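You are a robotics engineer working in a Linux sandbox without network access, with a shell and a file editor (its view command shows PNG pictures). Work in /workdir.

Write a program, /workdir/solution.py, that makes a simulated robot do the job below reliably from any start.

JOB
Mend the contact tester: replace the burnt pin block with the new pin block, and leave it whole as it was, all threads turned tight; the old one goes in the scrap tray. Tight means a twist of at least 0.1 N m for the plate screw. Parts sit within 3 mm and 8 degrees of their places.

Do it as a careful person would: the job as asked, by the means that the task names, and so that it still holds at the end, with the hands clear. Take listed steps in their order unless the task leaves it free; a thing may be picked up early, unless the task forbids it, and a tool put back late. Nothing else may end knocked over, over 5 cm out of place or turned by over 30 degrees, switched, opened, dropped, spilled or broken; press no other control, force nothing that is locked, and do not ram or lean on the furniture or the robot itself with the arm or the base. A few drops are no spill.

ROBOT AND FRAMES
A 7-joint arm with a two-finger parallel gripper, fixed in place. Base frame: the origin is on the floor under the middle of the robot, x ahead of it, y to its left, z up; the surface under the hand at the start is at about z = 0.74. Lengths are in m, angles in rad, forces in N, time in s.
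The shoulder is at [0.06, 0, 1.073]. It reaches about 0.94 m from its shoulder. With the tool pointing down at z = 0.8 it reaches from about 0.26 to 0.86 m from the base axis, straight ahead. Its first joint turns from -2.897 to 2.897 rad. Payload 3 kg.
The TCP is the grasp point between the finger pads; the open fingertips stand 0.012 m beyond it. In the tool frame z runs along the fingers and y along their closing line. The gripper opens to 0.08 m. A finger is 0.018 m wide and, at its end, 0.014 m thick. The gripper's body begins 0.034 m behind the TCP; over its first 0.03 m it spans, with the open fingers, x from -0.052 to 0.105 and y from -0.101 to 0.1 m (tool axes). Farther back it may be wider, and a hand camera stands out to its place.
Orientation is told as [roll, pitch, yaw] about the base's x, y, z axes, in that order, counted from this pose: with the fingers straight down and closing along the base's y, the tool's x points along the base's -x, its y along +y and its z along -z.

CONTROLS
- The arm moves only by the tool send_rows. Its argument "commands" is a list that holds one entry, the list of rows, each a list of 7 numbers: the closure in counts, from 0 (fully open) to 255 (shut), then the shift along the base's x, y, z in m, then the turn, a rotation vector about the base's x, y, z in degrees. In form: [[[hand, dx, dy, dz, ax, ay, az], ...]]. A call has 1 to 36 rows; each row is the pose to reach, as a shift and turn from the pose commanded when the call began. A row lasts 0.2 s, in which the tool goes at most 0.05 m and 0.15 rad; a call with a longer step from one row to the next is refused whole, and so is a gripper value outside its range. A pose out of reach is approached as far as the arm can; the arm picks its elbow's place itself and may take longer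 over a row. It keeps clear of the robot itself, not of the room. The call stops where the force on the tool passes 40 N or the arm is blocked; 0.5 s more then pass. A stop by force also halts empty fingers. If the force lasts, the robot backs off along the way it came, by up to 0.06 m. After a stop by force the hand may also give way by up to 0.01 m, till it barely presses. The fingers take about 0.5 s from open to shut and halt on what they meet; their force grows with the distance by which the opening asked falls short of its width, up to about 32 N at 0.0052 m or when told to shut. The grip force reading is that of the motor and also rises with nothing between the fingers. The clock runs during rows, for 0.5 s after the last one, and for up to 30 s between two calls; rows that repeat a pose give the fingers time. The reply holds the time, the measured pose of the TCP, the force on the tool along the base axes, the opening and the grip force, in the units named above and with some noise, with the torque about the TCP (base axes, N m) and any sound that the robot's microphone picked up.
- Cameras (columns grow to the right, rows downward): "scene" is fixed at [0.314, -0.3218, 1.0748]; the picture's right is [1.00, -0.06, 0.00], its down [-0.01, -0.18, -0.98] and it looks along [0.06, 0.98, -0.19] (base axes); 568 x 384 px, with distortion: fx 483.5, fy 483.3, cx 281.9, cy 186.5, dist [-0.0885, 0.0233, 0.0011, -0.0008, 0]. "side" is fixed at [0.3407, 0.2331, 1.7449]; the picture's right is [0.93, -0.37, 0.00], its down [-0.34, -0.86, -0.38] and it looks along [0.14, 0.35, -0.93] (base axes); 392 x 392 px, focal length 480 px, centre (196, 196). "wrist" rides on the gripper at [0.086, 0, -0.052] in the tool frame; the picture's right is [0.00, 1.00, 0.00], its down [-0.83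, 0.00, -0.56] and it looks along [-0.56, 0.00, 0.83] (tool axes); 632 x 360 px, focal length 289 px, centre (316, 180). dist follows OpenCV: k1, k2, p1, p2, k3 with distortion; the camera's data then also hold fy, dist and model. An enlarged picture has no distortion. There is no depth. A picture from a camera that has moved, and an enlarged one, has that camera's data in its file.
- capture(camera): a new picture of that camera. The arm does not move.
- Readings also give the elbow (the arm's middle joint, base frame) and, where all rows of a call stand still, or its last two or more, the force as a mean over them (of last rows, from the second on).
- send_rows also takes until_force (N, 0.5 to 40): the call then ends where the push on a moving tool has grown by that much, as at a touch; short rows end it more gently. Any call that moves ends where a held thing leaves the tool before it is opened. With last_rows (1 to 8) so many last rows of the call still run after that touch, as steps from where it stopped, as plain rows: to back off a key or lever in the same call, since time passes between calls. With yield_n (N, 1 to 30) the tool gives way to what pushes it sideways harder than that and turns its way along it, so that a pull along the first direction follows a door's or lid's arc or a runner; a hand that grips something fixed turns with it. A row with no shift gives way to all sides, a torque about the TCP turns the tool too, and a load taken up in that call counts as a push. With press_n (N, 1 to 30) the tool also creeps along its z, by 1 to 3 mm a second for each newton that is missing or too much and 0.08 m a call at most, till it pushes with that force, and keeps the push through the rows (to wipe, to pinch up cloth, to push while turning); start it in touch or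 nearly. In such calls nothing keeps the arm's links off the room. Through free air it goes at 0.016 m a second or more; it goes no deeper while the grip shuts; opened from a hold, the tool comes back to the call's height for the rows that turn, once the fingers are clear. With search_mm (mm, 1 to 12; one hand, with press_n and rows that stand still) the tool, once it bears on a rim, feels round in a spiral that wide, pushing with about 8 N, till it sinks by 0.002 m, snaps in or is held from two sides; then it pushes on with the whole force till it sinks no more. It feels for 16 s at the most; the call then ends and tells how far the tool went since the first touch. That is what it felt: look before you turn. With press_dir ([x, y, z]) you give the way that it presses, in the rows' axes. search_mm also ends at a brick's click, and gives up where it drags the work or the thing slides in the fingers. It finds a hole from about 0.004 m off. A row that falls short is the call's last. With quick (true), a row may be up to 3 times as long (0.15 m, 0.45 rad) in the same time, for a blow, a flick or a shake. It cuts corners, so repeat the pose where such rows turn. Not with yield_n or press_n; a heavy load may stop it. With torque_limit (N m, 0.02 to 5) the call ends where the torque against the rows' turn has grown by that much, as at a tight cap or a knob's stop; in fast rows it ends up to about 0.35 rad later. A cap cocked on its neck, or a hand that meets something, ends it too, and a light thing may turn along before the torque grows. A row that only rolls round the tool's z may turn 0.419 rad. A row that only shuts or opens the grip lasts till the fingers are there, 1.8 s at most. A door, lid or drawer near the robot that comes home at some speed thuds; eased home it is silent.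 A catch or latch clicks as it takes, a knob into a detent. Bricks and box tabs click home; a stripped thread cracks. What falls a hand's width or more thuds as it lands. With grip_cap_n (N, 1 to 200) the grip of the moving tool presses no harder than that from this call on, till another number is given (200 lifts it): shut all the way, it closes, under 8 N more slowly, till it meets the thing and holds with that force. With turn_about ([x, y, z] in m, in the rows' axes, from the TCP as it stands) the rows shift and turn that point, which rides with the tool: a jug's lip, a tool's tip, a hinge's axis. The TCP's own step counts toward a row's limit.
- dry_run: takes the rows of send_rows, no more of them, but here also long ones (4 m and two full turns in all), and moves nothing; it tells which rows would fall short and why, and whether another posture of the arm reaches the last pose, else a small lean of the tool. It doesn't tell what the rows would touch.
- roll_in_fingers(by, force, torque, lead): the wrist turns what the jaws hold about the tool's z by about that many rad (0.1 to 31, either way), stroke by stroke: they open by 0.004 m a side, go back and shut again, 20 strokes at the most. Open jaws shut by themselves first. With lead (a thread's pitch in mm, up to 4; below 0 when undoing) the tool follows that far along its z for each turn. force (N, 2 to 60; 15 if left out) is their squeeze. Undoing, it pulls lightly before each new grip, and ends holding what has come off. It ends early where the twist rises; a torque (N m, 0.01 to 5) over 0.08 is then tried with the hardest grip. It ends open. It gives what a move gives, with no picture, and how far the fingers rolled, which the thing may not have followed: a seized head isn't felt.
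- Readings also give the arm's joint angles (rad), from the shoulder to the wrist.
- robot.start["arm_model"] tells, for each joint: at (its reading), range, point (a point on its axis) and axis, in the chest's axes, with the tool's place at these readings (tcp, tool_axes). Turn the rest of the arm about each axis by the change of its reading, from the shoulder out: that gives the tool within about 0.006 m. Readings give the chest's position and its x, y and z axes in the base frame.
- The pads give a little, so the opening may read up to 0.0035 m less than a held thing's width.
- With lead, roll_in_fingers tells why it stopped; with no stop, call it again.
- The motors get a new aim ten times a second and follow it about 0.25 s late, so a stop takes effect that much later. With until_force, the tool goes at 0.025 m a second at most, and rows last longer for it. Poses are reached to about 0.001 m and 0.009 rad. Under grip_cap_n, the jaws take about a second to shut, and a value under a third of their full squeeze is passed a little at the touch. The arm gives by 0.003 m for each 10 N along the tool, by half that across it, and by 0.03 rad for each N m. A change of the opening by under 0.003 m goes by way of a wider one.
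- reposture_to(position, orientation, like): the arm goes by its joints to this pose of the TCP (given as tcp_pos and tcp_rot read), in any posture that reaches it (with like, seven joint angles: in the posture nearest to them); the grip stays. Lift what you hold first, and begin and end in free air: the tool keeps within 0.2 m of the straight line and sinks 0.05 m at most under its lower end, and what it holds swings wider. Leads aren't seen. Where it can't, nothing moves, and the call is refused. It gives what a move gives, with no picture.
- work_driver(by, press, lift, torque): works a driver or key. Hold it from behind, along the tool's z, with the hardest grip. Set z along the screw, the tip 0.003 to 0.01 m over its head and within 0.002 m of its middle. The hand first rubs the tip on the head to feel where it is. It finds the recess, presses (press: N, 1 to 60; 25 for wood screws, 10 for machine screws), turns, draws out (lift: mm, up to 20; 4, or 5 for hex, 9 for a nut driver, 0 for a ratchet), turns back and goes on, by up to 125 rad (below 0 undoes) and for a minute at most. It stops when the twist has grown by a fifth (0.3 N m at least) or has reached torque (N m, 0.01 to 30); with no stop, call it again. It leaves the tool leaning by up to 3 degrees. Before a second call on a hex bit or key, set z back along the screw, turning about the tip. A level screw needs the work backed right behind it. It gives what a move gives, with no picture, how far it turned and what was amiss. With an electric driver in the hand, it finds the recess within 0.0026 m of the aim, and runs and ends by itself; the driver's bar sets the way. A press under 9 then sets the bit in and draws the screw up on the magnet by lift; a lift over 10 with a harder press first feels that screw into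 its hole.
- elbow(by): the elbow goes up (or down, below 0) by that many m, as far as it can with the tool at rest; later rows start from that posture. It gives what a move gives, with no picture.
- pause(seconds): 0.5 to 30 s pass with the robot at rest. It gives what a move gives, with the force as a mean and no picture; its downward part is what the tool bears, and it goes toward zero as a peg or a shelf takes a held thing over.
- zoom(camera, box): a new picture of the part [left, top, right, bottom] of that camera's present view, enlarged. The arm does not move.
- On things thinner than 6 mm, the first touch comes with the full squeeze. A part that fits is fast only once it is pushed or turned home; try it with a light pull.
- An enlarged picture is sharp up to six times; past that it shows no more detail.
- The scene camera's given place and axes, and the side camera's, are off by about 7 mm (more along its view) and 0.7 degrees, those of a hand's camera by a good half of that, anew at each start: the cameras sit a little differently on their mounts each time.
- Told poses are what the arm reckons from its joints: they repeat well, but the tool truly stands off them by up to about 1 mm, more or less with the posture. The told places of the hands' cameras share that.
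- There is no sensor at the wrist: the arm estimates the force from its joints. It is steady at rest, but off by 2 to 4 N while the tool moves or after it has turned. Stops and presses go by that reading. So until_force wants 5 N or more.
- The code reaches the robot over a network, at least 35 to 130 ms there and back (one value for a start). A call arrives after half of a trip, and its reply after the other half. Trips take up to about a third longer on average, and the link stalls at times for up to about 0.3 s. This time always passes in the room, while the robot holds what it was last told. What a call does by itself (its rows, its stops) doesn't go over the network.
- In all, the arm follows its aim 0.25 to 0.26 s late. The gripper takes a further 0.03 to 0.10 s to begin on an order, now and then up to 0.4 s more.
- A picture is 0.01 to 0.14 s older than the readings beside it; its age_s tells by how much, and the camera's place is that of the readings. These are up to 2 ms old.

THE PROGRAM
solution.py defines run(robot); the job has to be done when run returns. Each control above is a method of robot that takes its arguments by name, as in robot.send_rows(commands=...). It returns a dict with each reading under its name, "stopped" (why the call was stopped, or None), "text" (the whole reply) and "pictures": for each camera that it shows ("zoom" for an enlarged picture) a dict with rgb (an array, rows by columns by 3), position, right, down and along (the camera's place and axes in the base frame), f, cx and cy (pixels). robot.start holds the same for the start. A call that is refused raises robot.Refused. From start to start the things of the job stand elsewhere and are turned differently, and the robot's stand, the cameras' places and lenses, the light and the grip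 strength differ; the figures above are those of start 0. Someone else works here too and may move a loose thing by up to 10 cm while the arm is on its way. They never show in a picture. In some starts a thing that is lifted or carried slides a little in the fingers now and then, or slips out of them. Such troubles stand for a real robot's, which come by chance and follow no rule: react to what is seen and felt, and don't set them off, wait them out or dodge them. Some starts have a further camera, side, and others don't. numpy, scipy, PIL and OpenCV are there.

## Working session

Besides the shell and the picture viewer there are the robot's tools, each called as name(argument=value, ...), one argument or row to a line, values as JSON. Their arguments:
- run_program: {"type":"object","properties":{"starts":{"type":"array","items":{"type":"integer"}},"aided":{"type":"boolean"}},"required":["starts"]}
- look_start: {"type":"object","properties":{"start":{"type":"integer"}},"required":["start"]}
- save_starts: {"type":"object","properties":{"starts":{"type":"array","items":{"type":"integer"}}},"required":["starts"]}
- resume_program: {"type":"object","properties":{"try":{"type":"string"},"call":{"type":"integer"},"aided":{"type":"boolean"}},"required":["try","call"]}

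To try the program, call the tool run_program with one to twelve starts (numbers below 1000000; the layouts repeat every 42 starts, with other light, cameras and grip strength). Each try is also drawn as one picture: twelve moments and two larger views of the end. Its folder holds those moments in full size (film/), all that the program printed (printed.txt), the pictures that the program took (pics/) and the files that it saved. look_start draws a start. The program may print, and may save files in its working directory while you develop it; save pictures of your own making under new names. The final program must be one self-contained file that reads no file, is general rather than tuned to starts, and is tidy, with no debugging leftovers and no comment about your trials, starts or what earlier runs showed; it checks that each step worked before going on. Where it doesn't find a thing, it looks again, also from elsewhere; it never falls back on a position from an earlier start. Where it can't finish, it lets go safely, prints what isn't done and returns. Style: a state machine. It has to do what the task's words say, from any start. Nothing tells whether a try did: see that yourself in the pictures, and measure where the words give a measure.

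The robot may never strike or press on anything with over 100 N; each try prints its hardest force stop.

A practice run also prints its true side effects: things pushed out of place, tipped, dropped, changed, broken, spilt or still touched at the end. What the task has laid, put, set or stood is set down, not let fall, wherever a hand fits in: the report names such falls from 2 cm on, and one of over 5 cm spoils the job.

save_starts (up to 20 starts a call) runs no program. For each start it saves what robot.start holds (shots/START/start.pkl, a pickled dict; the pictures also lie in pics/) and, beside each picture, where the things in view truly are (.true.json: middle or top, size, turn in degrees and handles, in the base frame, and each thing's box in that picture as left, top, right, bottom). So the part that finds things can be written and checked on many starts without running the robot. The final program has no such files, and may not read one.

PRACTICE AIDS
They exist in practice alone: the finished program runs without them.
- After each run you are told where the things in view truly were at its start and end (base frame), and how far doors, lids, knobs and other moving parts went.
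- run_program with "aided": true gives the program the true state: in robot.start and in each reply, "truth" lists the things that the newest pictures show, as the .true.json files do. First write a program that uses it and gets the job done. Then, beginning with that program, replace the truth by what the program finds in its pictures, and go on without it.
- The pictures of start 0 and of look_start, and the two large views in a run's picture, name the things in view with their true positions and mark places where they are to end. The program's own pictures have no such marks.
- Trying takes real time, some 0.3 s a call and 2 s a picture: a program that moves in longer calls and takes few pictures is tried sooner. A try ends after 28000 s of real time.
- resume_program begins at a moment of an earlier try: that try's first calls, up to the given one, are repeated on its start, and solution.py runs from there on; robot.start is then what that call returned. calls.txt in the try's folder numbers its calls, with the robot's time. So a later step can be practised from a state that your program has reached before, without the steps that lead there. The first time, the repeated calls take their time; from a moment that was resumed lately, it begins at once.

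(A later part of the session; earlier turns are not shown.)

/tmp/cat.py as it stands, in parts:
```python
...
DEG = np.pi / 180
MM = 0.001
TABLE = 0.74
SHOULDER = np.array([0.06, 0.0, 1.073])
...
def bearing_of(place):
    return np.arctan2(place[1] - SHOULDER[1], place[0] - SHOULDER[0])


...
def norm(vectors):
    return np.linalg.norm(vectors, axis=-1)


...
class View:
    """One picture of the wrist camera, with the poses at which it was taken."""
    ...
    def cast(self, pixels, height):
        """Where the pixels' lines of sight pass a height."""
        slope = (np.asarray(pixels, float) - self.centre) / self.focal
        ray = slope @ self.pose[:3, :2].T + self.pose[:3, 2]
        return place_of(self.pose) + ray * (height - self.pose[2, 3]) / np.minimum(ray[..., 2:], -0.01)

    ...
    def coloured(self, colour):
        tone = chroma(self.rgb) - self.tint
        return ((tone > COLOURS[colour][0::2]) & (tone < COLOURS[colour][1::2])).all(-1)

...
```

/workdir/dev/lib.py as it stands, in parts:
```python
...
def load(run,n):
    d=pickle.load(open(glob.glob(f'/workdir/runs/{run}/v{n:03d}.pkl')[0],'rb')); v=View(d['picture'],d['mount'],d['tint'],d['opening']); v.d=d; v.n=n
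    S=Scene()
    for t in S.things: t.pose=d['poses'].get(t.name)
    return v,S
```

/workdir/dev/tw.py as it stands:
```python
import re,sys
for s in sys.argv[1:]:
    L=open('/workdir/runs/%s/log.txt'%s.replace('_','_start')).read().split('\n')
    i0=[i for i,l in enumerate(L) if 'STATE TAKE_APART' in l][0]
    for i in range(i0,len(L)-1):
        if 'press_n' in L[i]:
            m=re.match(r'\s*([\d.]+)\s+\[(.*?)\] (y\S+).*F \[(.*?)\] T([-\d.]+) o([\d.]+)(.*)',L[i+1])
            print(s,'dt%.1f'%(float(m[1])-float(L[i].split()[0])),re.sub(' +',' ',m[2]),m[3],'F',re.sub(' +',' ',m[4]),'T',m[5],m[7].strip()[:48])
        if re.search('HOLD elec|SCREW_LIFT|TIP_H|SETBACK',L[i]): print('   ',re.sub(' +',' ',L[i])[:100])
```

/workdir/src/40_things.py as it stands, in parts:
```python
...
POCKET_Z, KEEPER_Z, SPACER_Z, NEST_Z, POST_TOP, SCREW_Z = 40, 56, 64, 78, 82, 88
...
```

```bash
cd /workdir; ./L 024_37 SCREWS; ./L 024_6 SCREWS; ./L 024_8 YAWS; cat runs/024_start8/printed.txt
```

```text
 102.7 UNDO_SCREWS => STATE UNDO_SCREWS cpu2.2
 127.2 UNDO_SCREWS => STATE STOW_DRIVER
 191.5 SCREWS off 0.0 n [ 0.8 0.5 98.5] t0 p [-71.4 0.6 89.5] t0 p [72.9 0.5 89.5] t0
 194.7 SCREWS seated wig 0.0 n [ 0.8 0.5 92.5] t0 p [-71.4 0.6 88.5] t0 p [72.9 0.5 88.5] t0
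 200.1 SCREWS off 1.0 n [-0.7 0.5 97.5] t1 p [-71.4 0.6 88.5] t0 p [72.9 0.5 90.5] t1
 203.4 SCREWS seated wig 0.0 n [ 0.8 0.5 91.5] t0 p [-71.4 0.6 88.5] t0 p [72.9 0.5 88.5] t0
 208.8 SCREWS off 1.6 n [ 1.5 -1.6 97.5] t0 p [-70.7 -0.1 89.5] t6 p [74.3 -2.4 92.5] t18
 212.0 SCREWS seated wig 0.0 n [ 0.8 0.5 92.5] t1 p [-71.4 0.6 88.5] t0 p [72.2 1.2 91.5] t20
 214.1 SCREWS lifted n [ 0.1 -0.2 111.5] t5 p [ 72.2 1.2 108.5] t5 p [-71.4 -0.8 97.5] t5
 219.3 SCREWS again wig 0.0 n [ 0.8 0.5 93.5] t2 p [-71.4 0.6 88.5] t0 p [71.5 -0.9 91.5] t20
 221.4 SCREWS lifted n [ -0.7 0.5 110.5] t9 p [ 71.5 0.5 112.5] t9 p [-71.4 0.6 91.5] t4
 231.8 SCREWS again wig 2.5 n [ 0.8 0.5 92.5] t1 p [-71.4 0.6 88.5] t0 p [72.9 0.5 88.5] t0
 236.8 SCREWS off 2.2 n [ 2.9 -0.2 98.5] t6 p [-69.9 0.6 97.5] t6 p [75. -0.2 88.5] t22
 245.4 SCREWS seated wig 2.5 n [ 0.8 0.5 91.5] t1 p [-71.4 0.6 88.5] t0 p [72.9 0.5 88.5] t0
 250.9 SCREWS off 2.2 n [ 1.5 2.6 97.5] t3 p [-71.4 3.4 92.5] t3 p [72.2 1.2 88.5] t1
 254.3 SCREWS seated wig 0.0 n [ 1.5 1.2 91.5] t1 p [-71.4 0.6 88.5] t0 p [72.2 1.2 88.5] t0
 259.5 SCREWS off 2.8 n [-2.1 0.5 99.5] t6 p [-72.1 1.3 88.5] t5 p [69.4 1.2 98.5] t6
 268.4 SCREWS seated wig 2.5 n [ 2.2 0.5 91.5] t0 p [-71.4 0.6 88.5] t0 p [72.9 0.5 88.5] t0
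 273.6 SCREWS off 2.8 n [ 0.8 -2.3 97.5] t3 p [-72.8 -2.3 92.5] t3 p [72.9 0.5 88.5] t0
 282.4 SCREWS seated wig 1.5 n [ 1.5 1.2 91.5] t1 p [-71.4 0.6 88.5] t0 p [72.9 0.5 88.5] t0
 287.8 SCREWS off 2.8 n [ 3.6 0.5 97.5] t2 p [-69.9 0.6 92.5] t6 p [75. -0.2 92.5] t4
 291.3 SCREWS seated wig 0.0 n [ 1.5 1.2 91.5] t1 p [-72.1 1.3 91.5] t21 p [72.2 1.2 91.5] t18
 293.4 SCREWS lifted n [ 0.8 0.5 109.5] t1 p [ 71.5 0.5 101.5] t1 p [-72.1 1.3 100.5] t1
 298.7 SCREWS again wig 0.0 n [ 1.5 1.2 91.5] t1 p [-71.4 0.6 88.5] t0 p [72.9 0.5 88.5] t0
 303.9 SCREWS off 3.5 n [ 0.8 3.3 97.5] t1 p [-72.1 2.7 92.5] t4 p [72.2 4. 92.5] t0
 312.7 SCREWS seated wig 2.5 n [ 0.8 0.5 91.5] t0 p [-71.4 0.6 88.5] t0 p [72.9 0.5 88.5] t0
 318.1 SCREWS off 3.5 n [-2.1 0.5 96.5] t0 p [-74.2 0.6 92.5] t0 p [69.4 1.2 92.5] t0
 321.6 SCREWS seated wig 0.0 n [ 1.5 -0.2 91.5] t0 p [-71.4 0.6 88.5] t0 p [75. -0.2 88.5] t17
 323.6 SCREWS lifted n [ 2.2 0.5 107.5] t9 p [-71.4 0.6 110.5] t9 p [72.9 0.5 88.5] t0
 328.9 SCREWS again wig 0.0 n [ 0.8 0.5 91.5] t0 p [-71.4 0.6 88.5] t0 p [72.9 0.5 88.5] t0
 179.4 UNDO_SCREWS => STATE UNDO_SCREWS cpu2.3
 204.9 UNDO_SCREWS => STATE STOW_DRIVER
 263.2 SCREWS off 0.0 n [ 1.6 0.3 95.2] t0 p [-70.5 0.5 87.2] t0 p [73.1 -0.5 87.2] t0
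 266.7 SCREWS seated wig 0.0 n [ 1.6 0.3 90.2] t0 p [-70.5 0.5 87.2] t0 p [73.1 -0.5 87.2] t0
 272.6 SCREWS off 1.0 n [ 1.6 -1.1 97.2] t1 p [-71.2 -0.2 89.2] t1 p [73.1 -0.5 87.2] t0
 276.1 SCREWS seated wig 0.0 n [ 1.6 0.3 91.2] t1 p [-70.5 0.5 87.2] t0 p [73.1 -0.5 87.2] t0
 281.8 SCREWS off 1.6 n [ 2.3 1. 95.2] t3 p [-70.5 1.9 91.2] t3 p [73.1 -0.5 87.2] t0
 285.4 SCREWS seated wig 0.0 n [ 1.6 0.3 91.2] t1 p [-70.5 0.5 87.2] t0 p [73.1 -0.5 87.2] t0
 290.8 SCREWS off 2.2 n [ 0.2 -1.1 98.2] t3 p [-72.6 -0.2 94.2] t3 p [73.1 -0.5 91.2] t8
 299.9 SCREWS seated wig 2.5 n [ 1.6 0.3 92.2] t2 p [-70.5 0.5 87.2] t0 p [73.1 -0.5 87.2] t0
 305.5 SCREWS off 2.2 n [ 5.2 -1.8 97.2] t2 p [-69.1 -1. 91.2] t2 p [76.6 -2.6 89.2] t24
 309.2 SCREWS seated wig 0.0 n [ 3.8 -0.4 94.2] t0 p [75.2 -1.2 90.2] t28
 238.9 YAWS True [(0.828, -81.0), (0.822, -31.0)]
 239.8 YAWS False [(0.828, -81.0), (0.822, -90.0)]
 241.3 YAWS False [(0.828, -81.0), (0.822, -91.0)]
 258.0 YAWS False [(0.822, 82.0)]
 260.2 YAWS False [(0.822, -143.0)]
EXPERIMENT tight()
[([0.463, 0.629, 0.828], -81.0)]
The contact tester is mended.
sim 300 real 257 cpu 16 pics 30
```

```bash
cd /workdir; ./M 024_6 0 60 | cut -c1-220 | head -60; cat L M; cat dev/show.py dev/lib.py
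```

```text
 0.0 [ 410.6 73.7 1092.6] y0.0 l[0. 0.] F [0. 0. 0.] T0.00 o79.9 
 0.0 > [ 435. 375. 1122.2] y45.0 l[-4.4 4.4] 11 gap80
 2.9 [ 435.3 375.1 1122.8] y44.9 l[-4.4 4.6] F [ 0.5 -2.1 -0.9] T-0.17 o79.9 
 2.9 > [ 435.1 375. 1122.4] y45.0 l[-4.4 4.5] 2 gap80
 3.9 [ 435.2 375. 1122.7] y44.9 l[-4.4 4.7] F [ 0.4 -2.1 -1.6] T-0.19 o79.9 
 3.9 PIC 1 f289 bias [-0.5 0.6 -0.5]
 3.9 FIT 1 tester 0.66 [556.8 613.4 727.7] y-44.8 l[0. 0.]
 3.9 FIT 1 tester 0.66 [556.8 613.4 727.6] y-44.8 l[0. 0.]
 3.9 > [ 590.3 0. 1122.2] y0.0 l[0. 6.2] 14 gap80
 8.4 [ 591. 0.3 1122.5] y0.3 l[0.2 6.1] F [-1.4 0.3 -2.7] T0.08 o79.9 
 8.4 PIC 2 f289 bias [-0.4 0.4 -0.5]
 8.4 > [ 60. 530.3 1122.2] y90.0 l[-6.2 0. ] 23 gap80
 13.9 [ 59. 529.8 1122.6] y89.7 l[-6.4 -0.3] F [ 3.6 -2.6 -1.5] T-0.26 o79.9 
 13.9 PIC 3 f289 bias [-0.5 0.5 -0.2]
 13.9 FIT 3 tester 0.27 [509.4 616.2 731.1] y-41.9 l[0. 0.]
 13.9 > [ 435. -375. 1122.2] y-45.0 l[4.4 4.4] 30 gap80
 21.9 [ 412.5 -325.4 1120.6] y-38.7 l[3.9 4.9] F [-1.6 -0.5 -1.3] T0.11 o79.9 stopped in row 29: the arm was blocked (hand on something outside); the 
 21.9 SETBACK the hand did not arrive (stopped in row 29: the arm was blocked (hand on something outside); the commanded pose is now the measured one)
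 21.9 > [ 379.1 423.5 1122.2] y53.0 l[-5. 3.7] 23 gap80
 27.2 [ 377.3 423.5 1123. ] y52.8 l[-4.7 3.8] F [ 1.3 -2.2 -1.3] T-0.17 o79.9 
 27.2 PIC 4 f289 bias [-0.4 0.5 -0.1]
 27.2 FIT 4 tester 0.68 [557.3 614.4 727.7] y-44.9 l[0. 0.]
 27.2 FIT 4 tester 0.67 [557.2 614.4 727.7] y-44.9 l[0. 0.]
 27.2 > [ 585.1 73.8 1122.2] y8.0 l[-0.9 6.2] 14 gap80
 31.8 [ 585.7 73.6 1122.9] y8.4 l[-0.6 6.2] F [-0.4 -0.7 -1.6] T-0.03 o79.9 
 31.8 PIC 5 f289 bias [-0.4 0.7 -0.1]
 31.8 > [ -13.8 525.1 1122.2] y98.0 l[-6.2 -0.9] 23 gap80
 37.3 [ -14.7 524. 1120.7] y97.6 l[-6.2 -1.3] F [ 3. -3.3 -1.9] T-0.22 o79.9 
 37.3 PIC 6 f289 bias [-0.8 0.6 -0.4]
 37.3 > [ 483.5 -319.1 1122.2] y-37.0 l[3.7 5. ] 30 gap80
 44.8 [ 460.1 -277.9 1121.8] y-32.0 l[3.4 5.1] F [-1.8 0.5 -1. ] T0.04 o79.9 stopped in row 29: the arm was blocked (hand on something outside); the c
 44.8 SETBACK the hand did not arrive (stopped in row 29: the arm was blocked (hand on something outside); the commanded pose is now the measured one)
 44.8 > [ 317.1 463.8 1122.2] y61.0 l[-5.4 3. ] 23 gap80
 50.0 [ 314.6 463.7 1122.5] y60.7 l[-5.5 2.7] F [ 2.2 -2.3 -1.8] T-0.14 o79.9 
 50.0 PIC 7 f289 bias [-0.6 0.6 -0.5]
 50.0 FIT 7 tester 0.67 [557.7 615.6 727.7] y-44.9 l[0. 0.]
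 50.0 FIT 7 tester 0.67 [557.9 615.6 727.5] y-44.8 l[0. 0.]
 50.0 > [ 569.7 146.2 1122.2] y16.0 l[-1.7 6. ] 14 gap80
 54.5 [ 571.2 146.5 1122.9] y16.6 l[-1.5 6.2] F [ 0. -0.2 -1.9] T-0.23 o79.9 
 54.5 PIC 8 f289 bias [-0.7 0.4 -0.6]
 54.5 FIT 8 tester 0.72 [554.4 612.9 727.4] y-45.0 l[0. 0.]
 54.5 > [ -86.2 509.7 1122.2] y106.0 l[-6. -1.7] 23 gap80
#!/bin/bash
# L 017_4 [pattern] : event lines of a run's log
grep -E '^ *[0-9.]+ [A-Z]' /workdir/runs/${1/_/_start}/log.txt | grep -v PIC | grep -E "${2:-.}" | sed -E 's/ +/ /g; s/np.float64//g; s/ cpu0.*//' | cut -c1-150
#!/bin/bash
# M 017_4 t0 t1 : all lines in a time range
awk -v a=$2 -v b=$3 '$1>=a && $1<=b' /workdir/runs/${1/_/_start}/log.txt | grep -E "${4:-.}" | sed -E 's/ +/ /g; s/np.float64//g; s/ cpu0.*//; s/stopped in row ([0-9]+): the force on the tool changed.*/TOUCH\1/; s/until_force/uf/' | cut -c1-150
from lib import *
# show.py run n n n ... [run n ...]; overlay = poses believed BEFORE the picture; negative n = no overlay
ims=[]
for a in sys.argv[1:]:
    if '_' in a or '*' in a: run=a.replace('_','_start'); continue
    v,S=load(run,abs(int(a))); ims.append(paint(v,S.bodies() if int(a)>0 else [],S.bodies(),run+' '+a))
sheet(ims,min(3,len(ims)))
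import pickle,glob,time,sys,os
def _src(upto): return ''.join(open(f).read() for f in sorted(glob.glob('/workdir/src/*.py')) if int(os.path.basename(f)[:2])<=upto)
open('/tmp/cat.py','w').write(_src(99)); exec(compile(_src(99),'/tmp/cat.py','exec'))
np.set_printoptions(precision=2,suppress=True,linewidth=200)
def sets():
    for f in sorted(glob.glob('/workdir/runs/01[45]_*/all.pkl')): yield f.split('/')[-2][9:],pickle.load(open(f,'rb'))
def mkview(d,mount=np.eye(4),tint=np.array([.05,.2])): return View(d['picture'],mount,tint,d['opening'])
def six(p): return np.r_[p[:3,3]/MM,rotvec(p)/DEG]
def paint(v,bodies,screens=(),label='',sc=1,mask=None):
    im=v.rgb[...,::-1].clip(0,255).astype(np.uint8).copy()
    if mask is not None: im[mask]=im[mask]//2+np.array([0,127,0],np.uint8)
    im=cv2.resize(im,None,fx=sc,fy=sc,interpolation=cv2.INTER_CUBIC)
    for sh,po in bodies:
        if po is None: continue
        for a in (v.outline(sh,po,[s for s in screens if s[1] is not po])[1]+.5)*sc-.5: cv2.circle(im,tuple(np.round(a*8).astype(int)),6,(255,0,255),-1,cv2.LINE_AA,3)
    cv2.putText(im,label,(3,12),0,.4,(0,255,255));return im
def sheet(ims,n=3,out='a'):
    ims=list(ims)
    while len(ims)%n: ims.append(ims[0]*0)
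    cv2.imwrite(f'/workdir/pics/{out}.png',np.vstack([np.hstack(ims[i:i+n]) for i in range(0,len(ims),n)]))
MO=np.eye(4);MO[:3]=np.c_[(0,1,0),(-.8269,0,-.5624),(-.5624,0,.8269),CAMERA_PLACE]
def old(run,name,mount=np.eye(4),opening=.08):
    d=pickle.load(open(glob.glob(f'/workdir/runs/{run}*/{name}.pkl')[0],'rb'))
    v=View(d,mount,np.array([.07,.2]),opening); v.T=flat(*d['c'][:2],TABLE,-45*DEG); v.name=name; v.truth=d['truth']; return v
def oldcal(run):
    vs=[old(run,f'cal{i}') for i in range(5)]+[old(run,'over0')]+([old(run,'t0')] if run=='004' else [])
    T=fit(vs,WHOLE_TESTER,vs[0].T,slack(5,5,.3,0,0,2),mount=slack(5,5,5,.6,.6,.6),reaches=(24,16,10,6,3,2,2))
    return inv(vs[0].told)@vs[0].pose,T
def misfit(vs,sh,P,scr=()):
    o=[]
    for v in vs:
        _,px,n=v.outline(sh,P,scr);a,f=v.edge_offsets(px,n,4);o.append(np.where(f,a,3))
    o=np.concatenate(o);return np.mean(o**2/(1+o**2))
def load(run,n):
    d=pickle.load(open(glob.glob(f'/workdir/runs/{run}/v{n:03d}.pkl')[0],'rb')); v=View(d['picture'],d['mount'],d['tint'],d['opening']); v.d=d; v.n=n
    S=Scene()
    for t in S.things: t.pose=d['poses'].get(t.name)
    return v,S
```

```bash
cd /workdir; ls runs/024_start6 | grep -v pkl; ls runs/024_start6/film | head -20; ls shots | tr '\n' ' '; ls shots/6 shots/6/pics; python - <<'E'
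import pickle,glob,json,numpy as np
for s in range(42):
    try: d=pickle.load(open(f'/workdir/shots/{s}/start.pkl','rb'))
    except Exception as e: continue
    t={}
    for f in glob.glob(f'/workdir/shots/{s}/pics/*.true.json'):
        j=json.load(open(f))
        for x in (j if isinstance(j,list) else j.get('things',[])): t[x['name']]=x
    n=t.get('nest plate')
    p=d['pictures']['scene']
    c=n and np.array(n.get('centre',n.get('middle')))
    print(s,np.round(d['tcp_pos'],2),np.round(d['tcp_rot'],2),'cam',np.round(p['position'],2),'nest',c,c is not None and round(np.degrees(np.arctan2(c[1],c[0]-.06))), round(np.degrees(np.arctan2(d['tcp_pos'][1],d['tcp_pos'][0]-.06))))
E
```

```text
calls.txt
film
film.png
log.txt
pics
printed.txt
solution.py
00_0s.png
01_27s.png
02_50s.png
03_78s.png
04_107s.png
05_133s.png
06_162s.png
07_203s.png
08_258s.png
09_276s.png
10_291s.png
11_316s.png
0 1 10 11 12 13 14 15 16 17 18 19 2 20 21 22 23 24 25 26 27 28 29 3 30 31 32 33 34 35 36 37 38 39 4 5 6 7 8 9 shots/6:
pics
start.pkl

shots/6/pics:
000_scene.json
000_scene.png
000_scene.true.json
000_side.json
000_side.png
000_side.true.json
000_wrist.json
000_wrist.png
000_wrist.true.json
0 [0.06 0.46 1.06] [0. 0. 0.] cam [ 0.31 -0.32  1.07] nest [0.514 0.578 0.831] 52 90
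1 [0.38 0.06 1.12] [0. 0. 0.] cam [-0.33  0.65  1.07] nest [0.585 0.507 0.831] 44 10
2 [0.39 0.12 1.11] [ 0.  0. -0.] cam [-0.38  0.51  1.18] nest [0.549 0.613 0.831] 51 19
3 [-0.01  0.48  1.1 ] [-0.  0.  0.] cam [-0.31  0.92  1.27] nest [0.479 0.542 0.831] 52 98
4 [0.14 0.43 1.03] [0. 0. 0.] cam [-0.29  0.65  1.07] nest [0.585 0.578 0.831] 48 79
5 [0.21 0.46 1.06] [-0.  0. -0.] cam [-0.2   0.74  1.07] nest [0.549 0.472 0.831] 44 72
6 [0.41 0.07 1.09] [0. 0. 0.] cam [-0.21  0.92  1.17] nest [0.549 0.613 0.831] 51 12
7 [ 0.45 -0.03  1.02] [ 0. -0. -0.] cam [-0.32  0.59  1.26] nest [0.514 0.436 0.831] 44 -4
8 [0.33 0.36 1.11] [0. 0. 0.] cam [-0.27  0.81  1.24] nest [0.514 0.578 0.831] 52 53
9 [0.33 0.38 1.07] [-0.  0.  0.] cam [-0.4   0.6   1.21] nest [0.479 0.613 0.831] 56 54
10 [0.32 0.46 1.1 ] [0. 0. 0.] cam [-0.4   0.8   1.15] nest [0.479 0.542 0.831] 52 61
11 [0.41 0.23 1.1 ] [0. 0. 0.] cam [-0.34  0.68  1.12] nest [0.443 0.578 0.831] 56 33
12 [0.33 0.37 1.06] [0. 0. 0.] cam [-0.2   0.67  1.27] nest [0.585 0.507 0.831] 44 54
13 [0.43 0.1  1.03] [ 0. -0.  0.] cam [-0.21  0.72  1.15] nest [0.514 0.507 0.831] 48 15
14 [0.43 0.03 1.08] [0. 0. 0.] cam [-0.26  0.89  1.26] nest [0.479 0.542 0.831] 52 5
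15 [0.43 0.21 1.05] [0. 0. 0.] cam [-0.22  0.88  1.14] nest [0.514 0.578 0.831] 52 30
16 [0.14 0.39 1.1 ] [0. 0. 0.] cam [-0.39  0.71  1.24] nest [0.514 0.648 0.831] 55 79
17 [0.4  0.08 1.07] [0. 0. 0.] cam [-0.68  0.74  1.14] nest [0.443 0.578 0.831] 56 13
18 [0.41 0.26 1.06] [0. 0. 0.] cam [-0.18  0.71  1.17] nest [0.514 0.578 0.831] 52 37
19 [0.13 0.51 1.05] [0. 0. 0.] cam [-0.21  0.95  1.13] nest [0.585 0.578 0.831] 48 82
20 [0.08 0.44 1.13] [0. 0. 0.] cam [-0.34  0.8   1.1 ] nest [0.479 0.613 0.831] 56 87
21 [0.37 0.27 1.13] [0. 0. 0.] cam [-0.24  0.82  1.15] nest [0.514 0.649 0.831] 55 41
22 [0.48 0.08 1.07] [0. 0. 0.] cam [-0.39  0.49  1.26] nest [0.479 0.542 0.831] 52 11
23 [0.41 0.36 1.05] [0. 0. 0.] cam [-0.37  0.66  1.15] nest [0.443 0.578 0.831] 56 46
24 [0.39 0.13 1.07] [-0. -0.  0.] cam [-0.3   0.69  1.15] nest [0.549 0.543 0.831] 48 21
25 [0.05 0.48 1.07] [0. 0. 0.] cam [-0.83  0.66  1.13] nest [0.372 0.578 0.831] 62 91
26 [0.23 0.43 1.05] [0. 0. 0.] cam [-0.25  0.85  1.21] nest [0.514 0.649 0.831] 55 69
27 [0.4  0.09 1.12] [ 0.  0. -0.] cam [-0.45  0.63  1.17] nest [0.479 0.542 0.831] 52 14
28 [0.5  0.2  1.09] [-0.  0.  0.] cam [-0.06 -0.42  1.14] nest [ 0.722 -0.005  0.831] 0 24
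29 [0.05 0.51 1.06] [ 0. -0.  0.] cam [-0.39  0.59  1.07] nest [0.514 0.507 0.831] 48 91
30 [0.47 0.22 1.12] [ 0. -0. -0.] cam [-0.19  0.7   1.13] nest [0.585 0.507 0.831] 44 29
31 [0.09 0.5  1.09] [ 0.  0. -0.] cam [-0.37  0.28  1.18] nest [0.514 0.436 0.831] 44 87
32 [0.15 0.47 1.08] [0. 0. 0.] cam [ 0.32 -0.24  1.21] nest [0.585 0.578 0.831] 48 79
33 [0.39 0.06 1.08] [0. 0. 0.] cam [-0.27  0.75  1.2 ] nest [0.514 0.507 0.831] 48 10
34 [0.15 0.49 1.08] [0. 0. 0.] cam [-0.66  0.79  1.33] nest [0.443 0.578 0.831] 56 80
35 [-0.    0.39  1.04] [0. 0. 0.] cam [-0.42  0.69  1.2 ] nest [0.443 0.507 0.831] 53 99
36 [0.32 0.46 1.08] [0. 0. 0.] cam [-0.51  0.89  1.11] nest [0.514 0.507 0.831] 48 60
37 [0.41 0.26 1.04] [0. 0. 0.] cam [-0.25  0.76  1.13] nest [0.514 0.436 0.831] 44 36
38 [0.41 0.04 1.07] [ 0.  0. -0.] cam [0.44 0.94 1.12] nest [0.822 0.145 0.831] 11 6
39 [0.37 0.42 1.04] [0. 0. 0.] cam [-0.55  0.55  1.18] nest [0.585 0.578 0.831] 48 53
```

View /workdir/runs/024_start6/film.png

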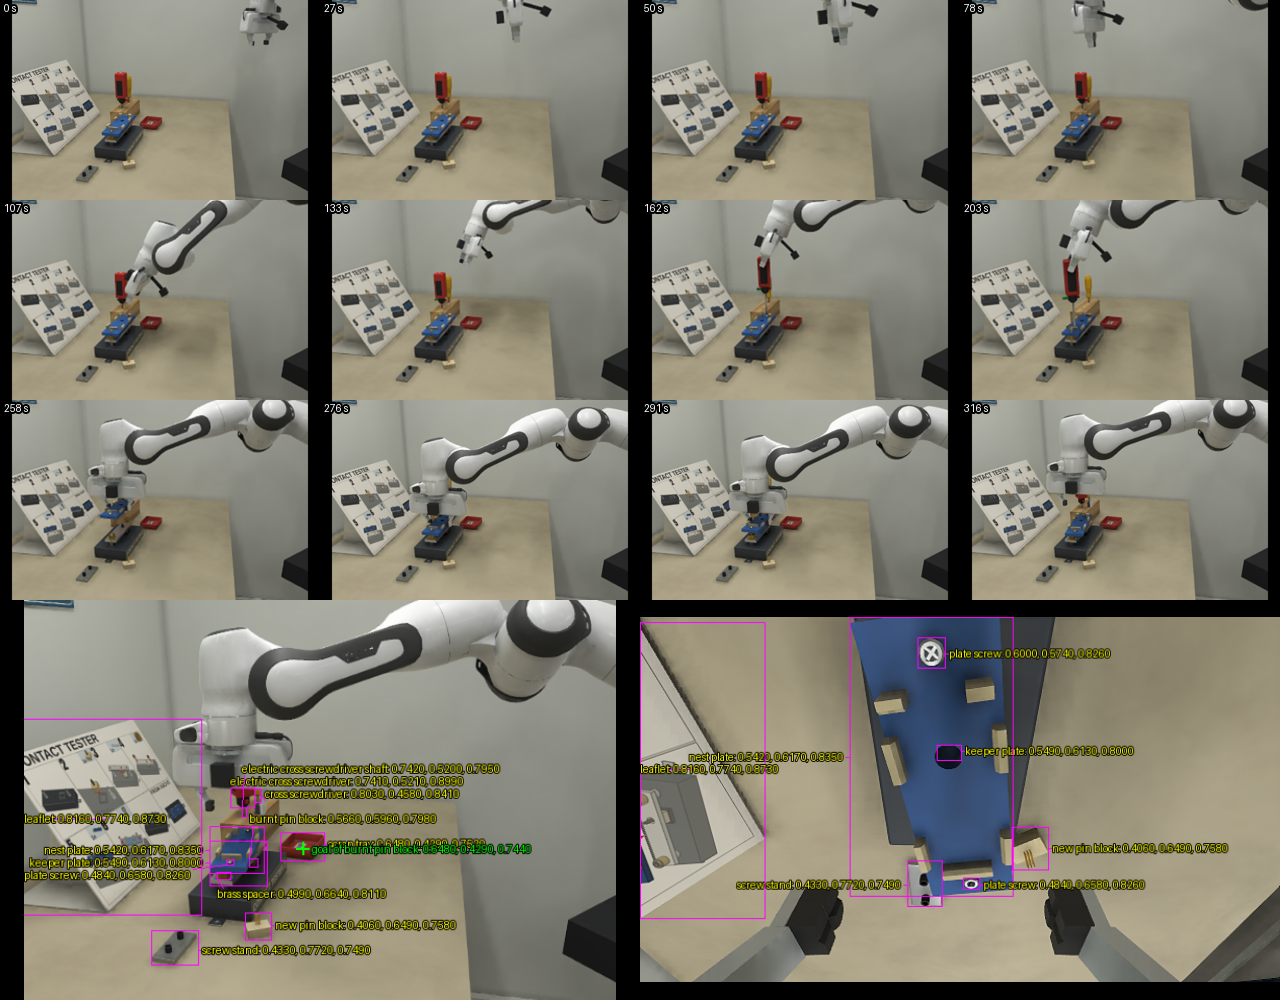

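```bash
cd /workdir; ./M 024_8 228 263 | grep -v '>' | cut -c1-190; python dev/tw.py 024_5 | tail -30; grep -n "torque\|twist" runs/024_start8/calls.txt | tail -5 | cut -c1-400
```

```text
 228.4 [ 71.7 -0.2 316.5] y104.9 l[11.8 3.5] F [-1.1 -1.6 -2.1] T0.32 o42.1 
 228.4 PIC 26 f292 bias [ 0.3 -1. -0.1]
 228.4 FIT 26 electric driver 0.70 [ 70.9 -0.3 119.2] y-75.0 l[0.4 0.5]
 228.4 HOLD electric driver [ 1.2 -0.1 -1.4] [-0. -0.5 -0. ] origin [-0.4 -0.1 -1.1]
 230.4 [ 71. 1.3 300. ] y105.1 l[11.5 2.9] F [-1.3 0.2 -1.7] T0.27 o42.1 
 232.6 [ 71.8 0.9 294.2] y105.1 l[11.5 2.9] F [ 1.4 0. -2.7] T-0.10 o42.1 
 234.3 [ 71.5 0.9 292.4] y105.1 l[11.4 2.9] F [ 1.3 -0.5 2.9] T-0.11 o42.1 
 234.3 TIP_HEIGHT ('5.39', '[72.4 -0.1 94.8] y-74.9 l[ 0.1 -0.1]', -0.11)
 238.9 [ 72.1 1.5 287.8] y103.3 l[11.2 2.6] F [1.3 0.8 2.3] T0.01 o42.1 
 238.9 YAWS True [(0.828, -81.0), (0.822, -31.0)]
 238.9 TIP_HEIGHT ('0.80', '[72.7 -0.4 90.2] y-76.7 l[-0.1 -0.1]', 0.01)
 239.8 [ 71.6 1.3 287.5] y103.6 l[11.5 2.6] F [ 2. -0.7 0.1] T0.02 o42.1 stopped in row 2: the torque grew by the amount asked; the commanded pose is 
 239.8 YAWS False [(0.828, -81.0), (0.822, -90.0)]
 239.8 TIP_HEIGHT ('0.49', '[72.4 0.2 89.9] y-76.4 l[ 0.1 -0.1]', 0.02)
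 241.3 [ 71.3 0.8 286.3] y103.8 l[11.8 2.6] F [ 2.1 -0.3 -1. ] T-0.14 o42.1 stopped in row 5: the torque grew by the amount asked; the commanded pose 
 241.3 YAWS False [(0.828, -81.0), (0.822, -91.0)]
 241.3 TIP_HEIGHT ('-0.71', '[72.3 0.9 88.7] y-76.2 l[ 0.4 -0.2]', -0.14)
 242.3 [ 71.3 1.3 290.4] y104.0 l[11.9 2.7] F [ 0.9 1.2 -3.3] T-0.13 o42.1 
 243.9 [ 71.2 1.3 294.1] y104.0 l[11.9 2.7] F [-1.1 -0.2 -3.8] T0.02 o42.1 
 245.7 [ 71.5 0.9 315.2] y104.0 l[11.9 2.7] F [ 1.5 -0.4 -4.7] T0.00 o42.1 
 248.2 [-72.9 1.2 314.4] y119.7 l[10.3 5.8] F [ 0.2 -1.6 -1.3] T0.09 o42.1 
 248.2 PIC 27 f292 bias [ 0.3 -0.8 -0. ]
 248.2 FIT 27 electric driver 0.76 [-71.9 0.7 116.9] y-60.3 l[ 0.2 -0.1]
 248.2 HOLD electric driver [-0.1 0. -0.8] [0. 0.5 0. ] origin [ 1.5 0. -1.2]
 250.2 [-72.9 1.6 298.6] y119.7 l[10.4 5.7] F [ 1.8 0. -1.1] T-0.01 o42.1 
 251.5 [-73.2 1.3 295.8] y120.2 l[10.7 6. ] F [ 0.4 0.5 -4. ] T0.02 o42.1 
 253.3 [-72.6 0.9 292.2] y120.2 l[10.8 6. ] F [ 0.1 -0.4 1.8] T-0.13 o42.1 
 253.3 TIP_HEIGHT ('6.06', '[-71.4 0.5 95.5] y-59.8 l[ 0.3 -0.1]', -0.13)
 258.0 [-72.1 1.1 287. ] y118.2 l[10.9 5.9] F [-1. -0.3 -2.3] T0.20 o42.1 stopped in row 19: the torque grew by the amount asked; the commanded pose i
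 258.0 YAWS False [(0.822, 82.0)]
 258.0 TIP_HEIGHT ('0.86', '[-71.7 0.5 90.3] y-61.7 l[0.2 0.1]', 0.2)
 260.2 [-73.4 1.1 286.3] y118.2 l[11.2 5.7] F [ 0.1 -1.1 -0.5] T0.17 o42.1 stopped in row 8: the torque grew by the amount asked; the commanded pose i
 260.2 YAWS False [(0.822, -143.0)]
 260.2 TIP_HEIGHT ('0.16', '[-72.6 1.3 89.6] y-61.8 l[0.5 0. ]', 0.17)
 261.2 [-73.8 1.3 289.5] y118.2 l[11.2 5.7] F [-0.1 -0.5 -3.7] T0.09 o42.1 
 262.9 [-73.6 1.9 292.8] y118.2 l[11.3 5.7] F [ 0.5 -1.3 -3.5] T0.01 o42.1 
     681.7 HOLD electric driver [ 1.5 -0.2 -0.2] [ 0. -0.3 -0.1] origin [ 0.5 -0.3 -0.1]
024_5 dt1.8  71.5 1.6 295.9 y104.9 F 0.2 0.1 2.5 T -0.19 
     687.5 TIP_HEIGHT ('7.16', '[73.2 0.5 96.6] y-75.1 l[ 0.1 -0.3]', -0.19) cpu0.0
024_5 dt4.6  72.1 1.3 290.5 y103.1 F  0.1 -0.5 7.3 T -0.17 
     692.1 TIP_HEIGHT ('1.76', '[73. 0.4 91.2] y-76.9 l[ 0.2 -0.1]', -0.17) cpu0.0
024_5 dt4.6  71.2 2.3 287.2 y101.0 F -0.3 1.1 8.3 T -0.33 
     696.7 TIP_HEIGHT ('-1.55', '[71.7 1.7 87.9] y-78.9 l[0.3 0. ]', -0.33) cpu0.0
024_5 dt1.3  71.1 1.6 286.8 y101.4 F -1.6 -1.1 1.1 T -0.25 stopped in row 4: the torque grew by the amount 
     698.0 TIP_HEIGHT ('-1.95', '[71.6 0.9 87.5] y-78.6 l[0.3 0. ]', -0.25) cpu0.0
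024_5 dt2.0  70. 2.4 285.9 y101.4 F -1.2 -0.6 -0.8 T -0.16 stopped in row 7: the torque grew by the amount 
     700.0 TIP_HEIGHT ('-2.84', '[72.1 2.7 86.6] y-78.6 l[ 0.5 -0.5]', -0.16) cpu0.0
     707.2 HOLD electric driver [-1.1 -0.2 -3.9] [-0.1 0.7 -0.1] origin [ 1.5 0. -4.1]
024_5 dt1.8 -72.2 1.7 290.8 y104.9 F 0.9 0.5 1.4 T 0.05 
     712.8 TIP_HEIGHT ('6.01', '[-71.3 1.8 95.4] y-75.0 l[ 0.2 -0.1]', 0.05) cpu0.0
024_5 dt4.6 -72.4 1.2 285.2 y103.1 F  0.4 -0.2 6.6 T 0.14 
     717.4 TIP_HEIGHT ('0.41', '[-71.2 1.7 89.8] y-76.8 l[ 0.4 -0.2]', 0.14) cpu0.0
024_5 dt0.7 -72.2 1. 285.6 y103.9 F  0.2 -0.6 -3.8 T -0.02 stopped in row 1: the force on the tool passed i
     718.1 TIP_HEIGHT ('0.81', '[-71.6 1.5 90.2] y-76.0 l[ 0.3 -0. ]', -0.02) cpu0.0
024_5 dt1.6 -74.2 2.6 284.9 y104.4 F  1. -0.6 -4.2 T 0.05 stopped in row 6: the force on the tool passed i
     719.7 TIP_HEIGHT ('0.12', '[-72.1 3.4 89.5] y-75.5 l[ 0.4 -0.4]', 0.05) cpu0.0
     729.0 HOLD electric driver [-0.2 -0. -0.7] [ 0. 0.5 -0. ] origin [ 1.3 -0.2 -0.8]
     797.2 SCREW_LIFT 0.0007675218864107158 cpu0.1
     799.2 SCREW_LIFT 0.0015627521612666673 cpu0.1
```

```bash
cd /workdir/dev; cat > t26.py <<'E'
from lib import *
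import json
for s in range(40):
    d=pickle.load(open(f'/workdir/shots/{s}/start.pkl','rb'))
    t={}
    for f in glob.glob(f'/workdir/shots/{s}/pics/*.true.json'):
        j=json.load(open(f))
        for x in (j if isinstance(j,list) else j.get('things',[])): t[x['name']]=x
    n=t['nest plate']; c=np.array(n.get('centre',n.get('middle')))
    v=View(d['pictures']['scene'],np.eye(4),np.array([.03,.16]),.08)
    px=np.argwhere(v.coloured('blue'))[:,::-1]
    pl=v.cast(px,TABLE+SCREW_Z*MM); pl=pl[norm(pl-SHOULDER)<.94]
    print(s,len(px),len(pl),round((bearing_of(np.median(pl,0))-bearing_of(c))/DEG) if len(pl) else None,end=' | ')
E
python t26.py
```

```text
0 143 143 1 | 1 459 458 4 | 2 884 737 2 | 3 812 782 3 | 4 512 489 3 | 5 835 804 4 | 6 673 671 2 | 7 848 848 2 | 8 1223 986 -2 | 9 591 575 -1 | 10 599 582 1 | 11 829 819 2 | 12 1013 1006 3 | 13 1198 1198 2 | 14 964 882 3 | 15 922 807 -2 | 16 23 23 -2 | 17 246 245 4 | 18 1353 1264 0 | 19 630 580 6 | 20 388 385 3 | 21 1188 1072 3 | 22 717 683 -1 | 23 1106 1083 3 | 24 560 551 5 | 25 160 160 6 | 26 983 956 4 | 27 615 584 -2 | 28 624 624 -1 | 29 377 377 1 | 30 818 785 4 | 31 551 551 1 | 32 831 814 0 | 33 465 465 -2 | 34 579 579 3 | 35 616 616 3 | 36 171 171 4 | 37 967 967 3 | 38 680 600 4 | 39 169 169 -1 | 
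```

```bash
cd /workdir; python - <<'E'
import pickle,glob,os
for r in sorted(glob.glob('runs/02[0-9]_start*')):
    seq=[]
    for f in sorted(glob.glob(r+'/v*.pkl'))[-8:]:
        d=pickle.load(open(f,'rb'))
        for t in d['truth'] or []:
            if t['name']=='plate screw': 
                e=(tuple(t['centre']),t['yaw'])
                if e not in seq: seq.append(e)
    if seq: print(r,seq)
d=pickle.load(open(sorted(glob.glob('runs/024_start5/v*.pkl'))[-1],'rb'))
print([t for t in d['truth'] if 'screw'==t['name'][-5:]])
E
tail -5 runs/024_start8/calls.txt | cut -c1-300; cat runs/024_start5/printed.txt; grep -h -i "clutch\|cam\b\|tight" runs/00[5-9]*/printed.txt | cut -c1-400 | head
```

```text
runs/024_start10 [((0.53, 0.491, 0.822), 73.0), ((0.428, 0.593, 0.822), 57.0)]
runs/024_start18 [((0.463, 0.629, 0.822), -176.0), ((0.565, 0.527, 0.822), -119.0)]
runs/024_start37 [((0.463, 0.487, 0.822), -45.0), ((0.565, 0.385, 0.822), -45.0), ((0.463, 0.487, 0.828), -171.0), ((0.565, 0.385, 0.828), 47.0), ((0.462, 0.487, 0.882), -171.0), ((0.564, 0.385, 0.882), 47.0)]
runs/024_start5 [((0.499, 0.523, 0.822), 60.0), ((0.6, 0.421, 0.822), 115.0)]
runs/024_start6 [((0.499, 0.664, 0.822), -45.0), ((0.499, 0.664, 0.828), 2.0), ((0.6, 0.562, 0.828), -21.0), ((0.498, 0.664, 0.882), 2.0), ((0.6, 0.562, 0.882), -21.0)]
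runs/024_start8 [((0.463, 0.629, 0.828), -81.0), ((0.565, 0.527, 0.826), 1.0), ((0.565, 0.527, 0.822), -91.0), ((0.463, 0.629, 0.822), -143.0)]
runs/024_start9 [((0.428, 0.664, 0.822), -45.0), ((0.53, 0.562, 0.822), -45.0)]
[{'name': 'plate screw', 'centre': [0.499, 0.523, 0.822], 'size': [0.011, 0.011, 0.02], 'yaw': 60.0, 'tilt': 0, 'foot_top_z': [0.812, 0.832]}, {'name': 'plate screw', 'centre': [0.6, 0.421, 0.822], 'size': [0.011, 0.011, 0.02], 'yaw': 115.0, 'tilt': 0, 'foot_top_z': [0.812, 0.832]}]
152 294.3 s send_rows
153 297.7 s send_rows
154 297.7 s zoom
155 299.8 s send_rows
156 299.9 s zoom
The contact tester is mended.
sim 805 real 601 cpu 47 pics 87
```

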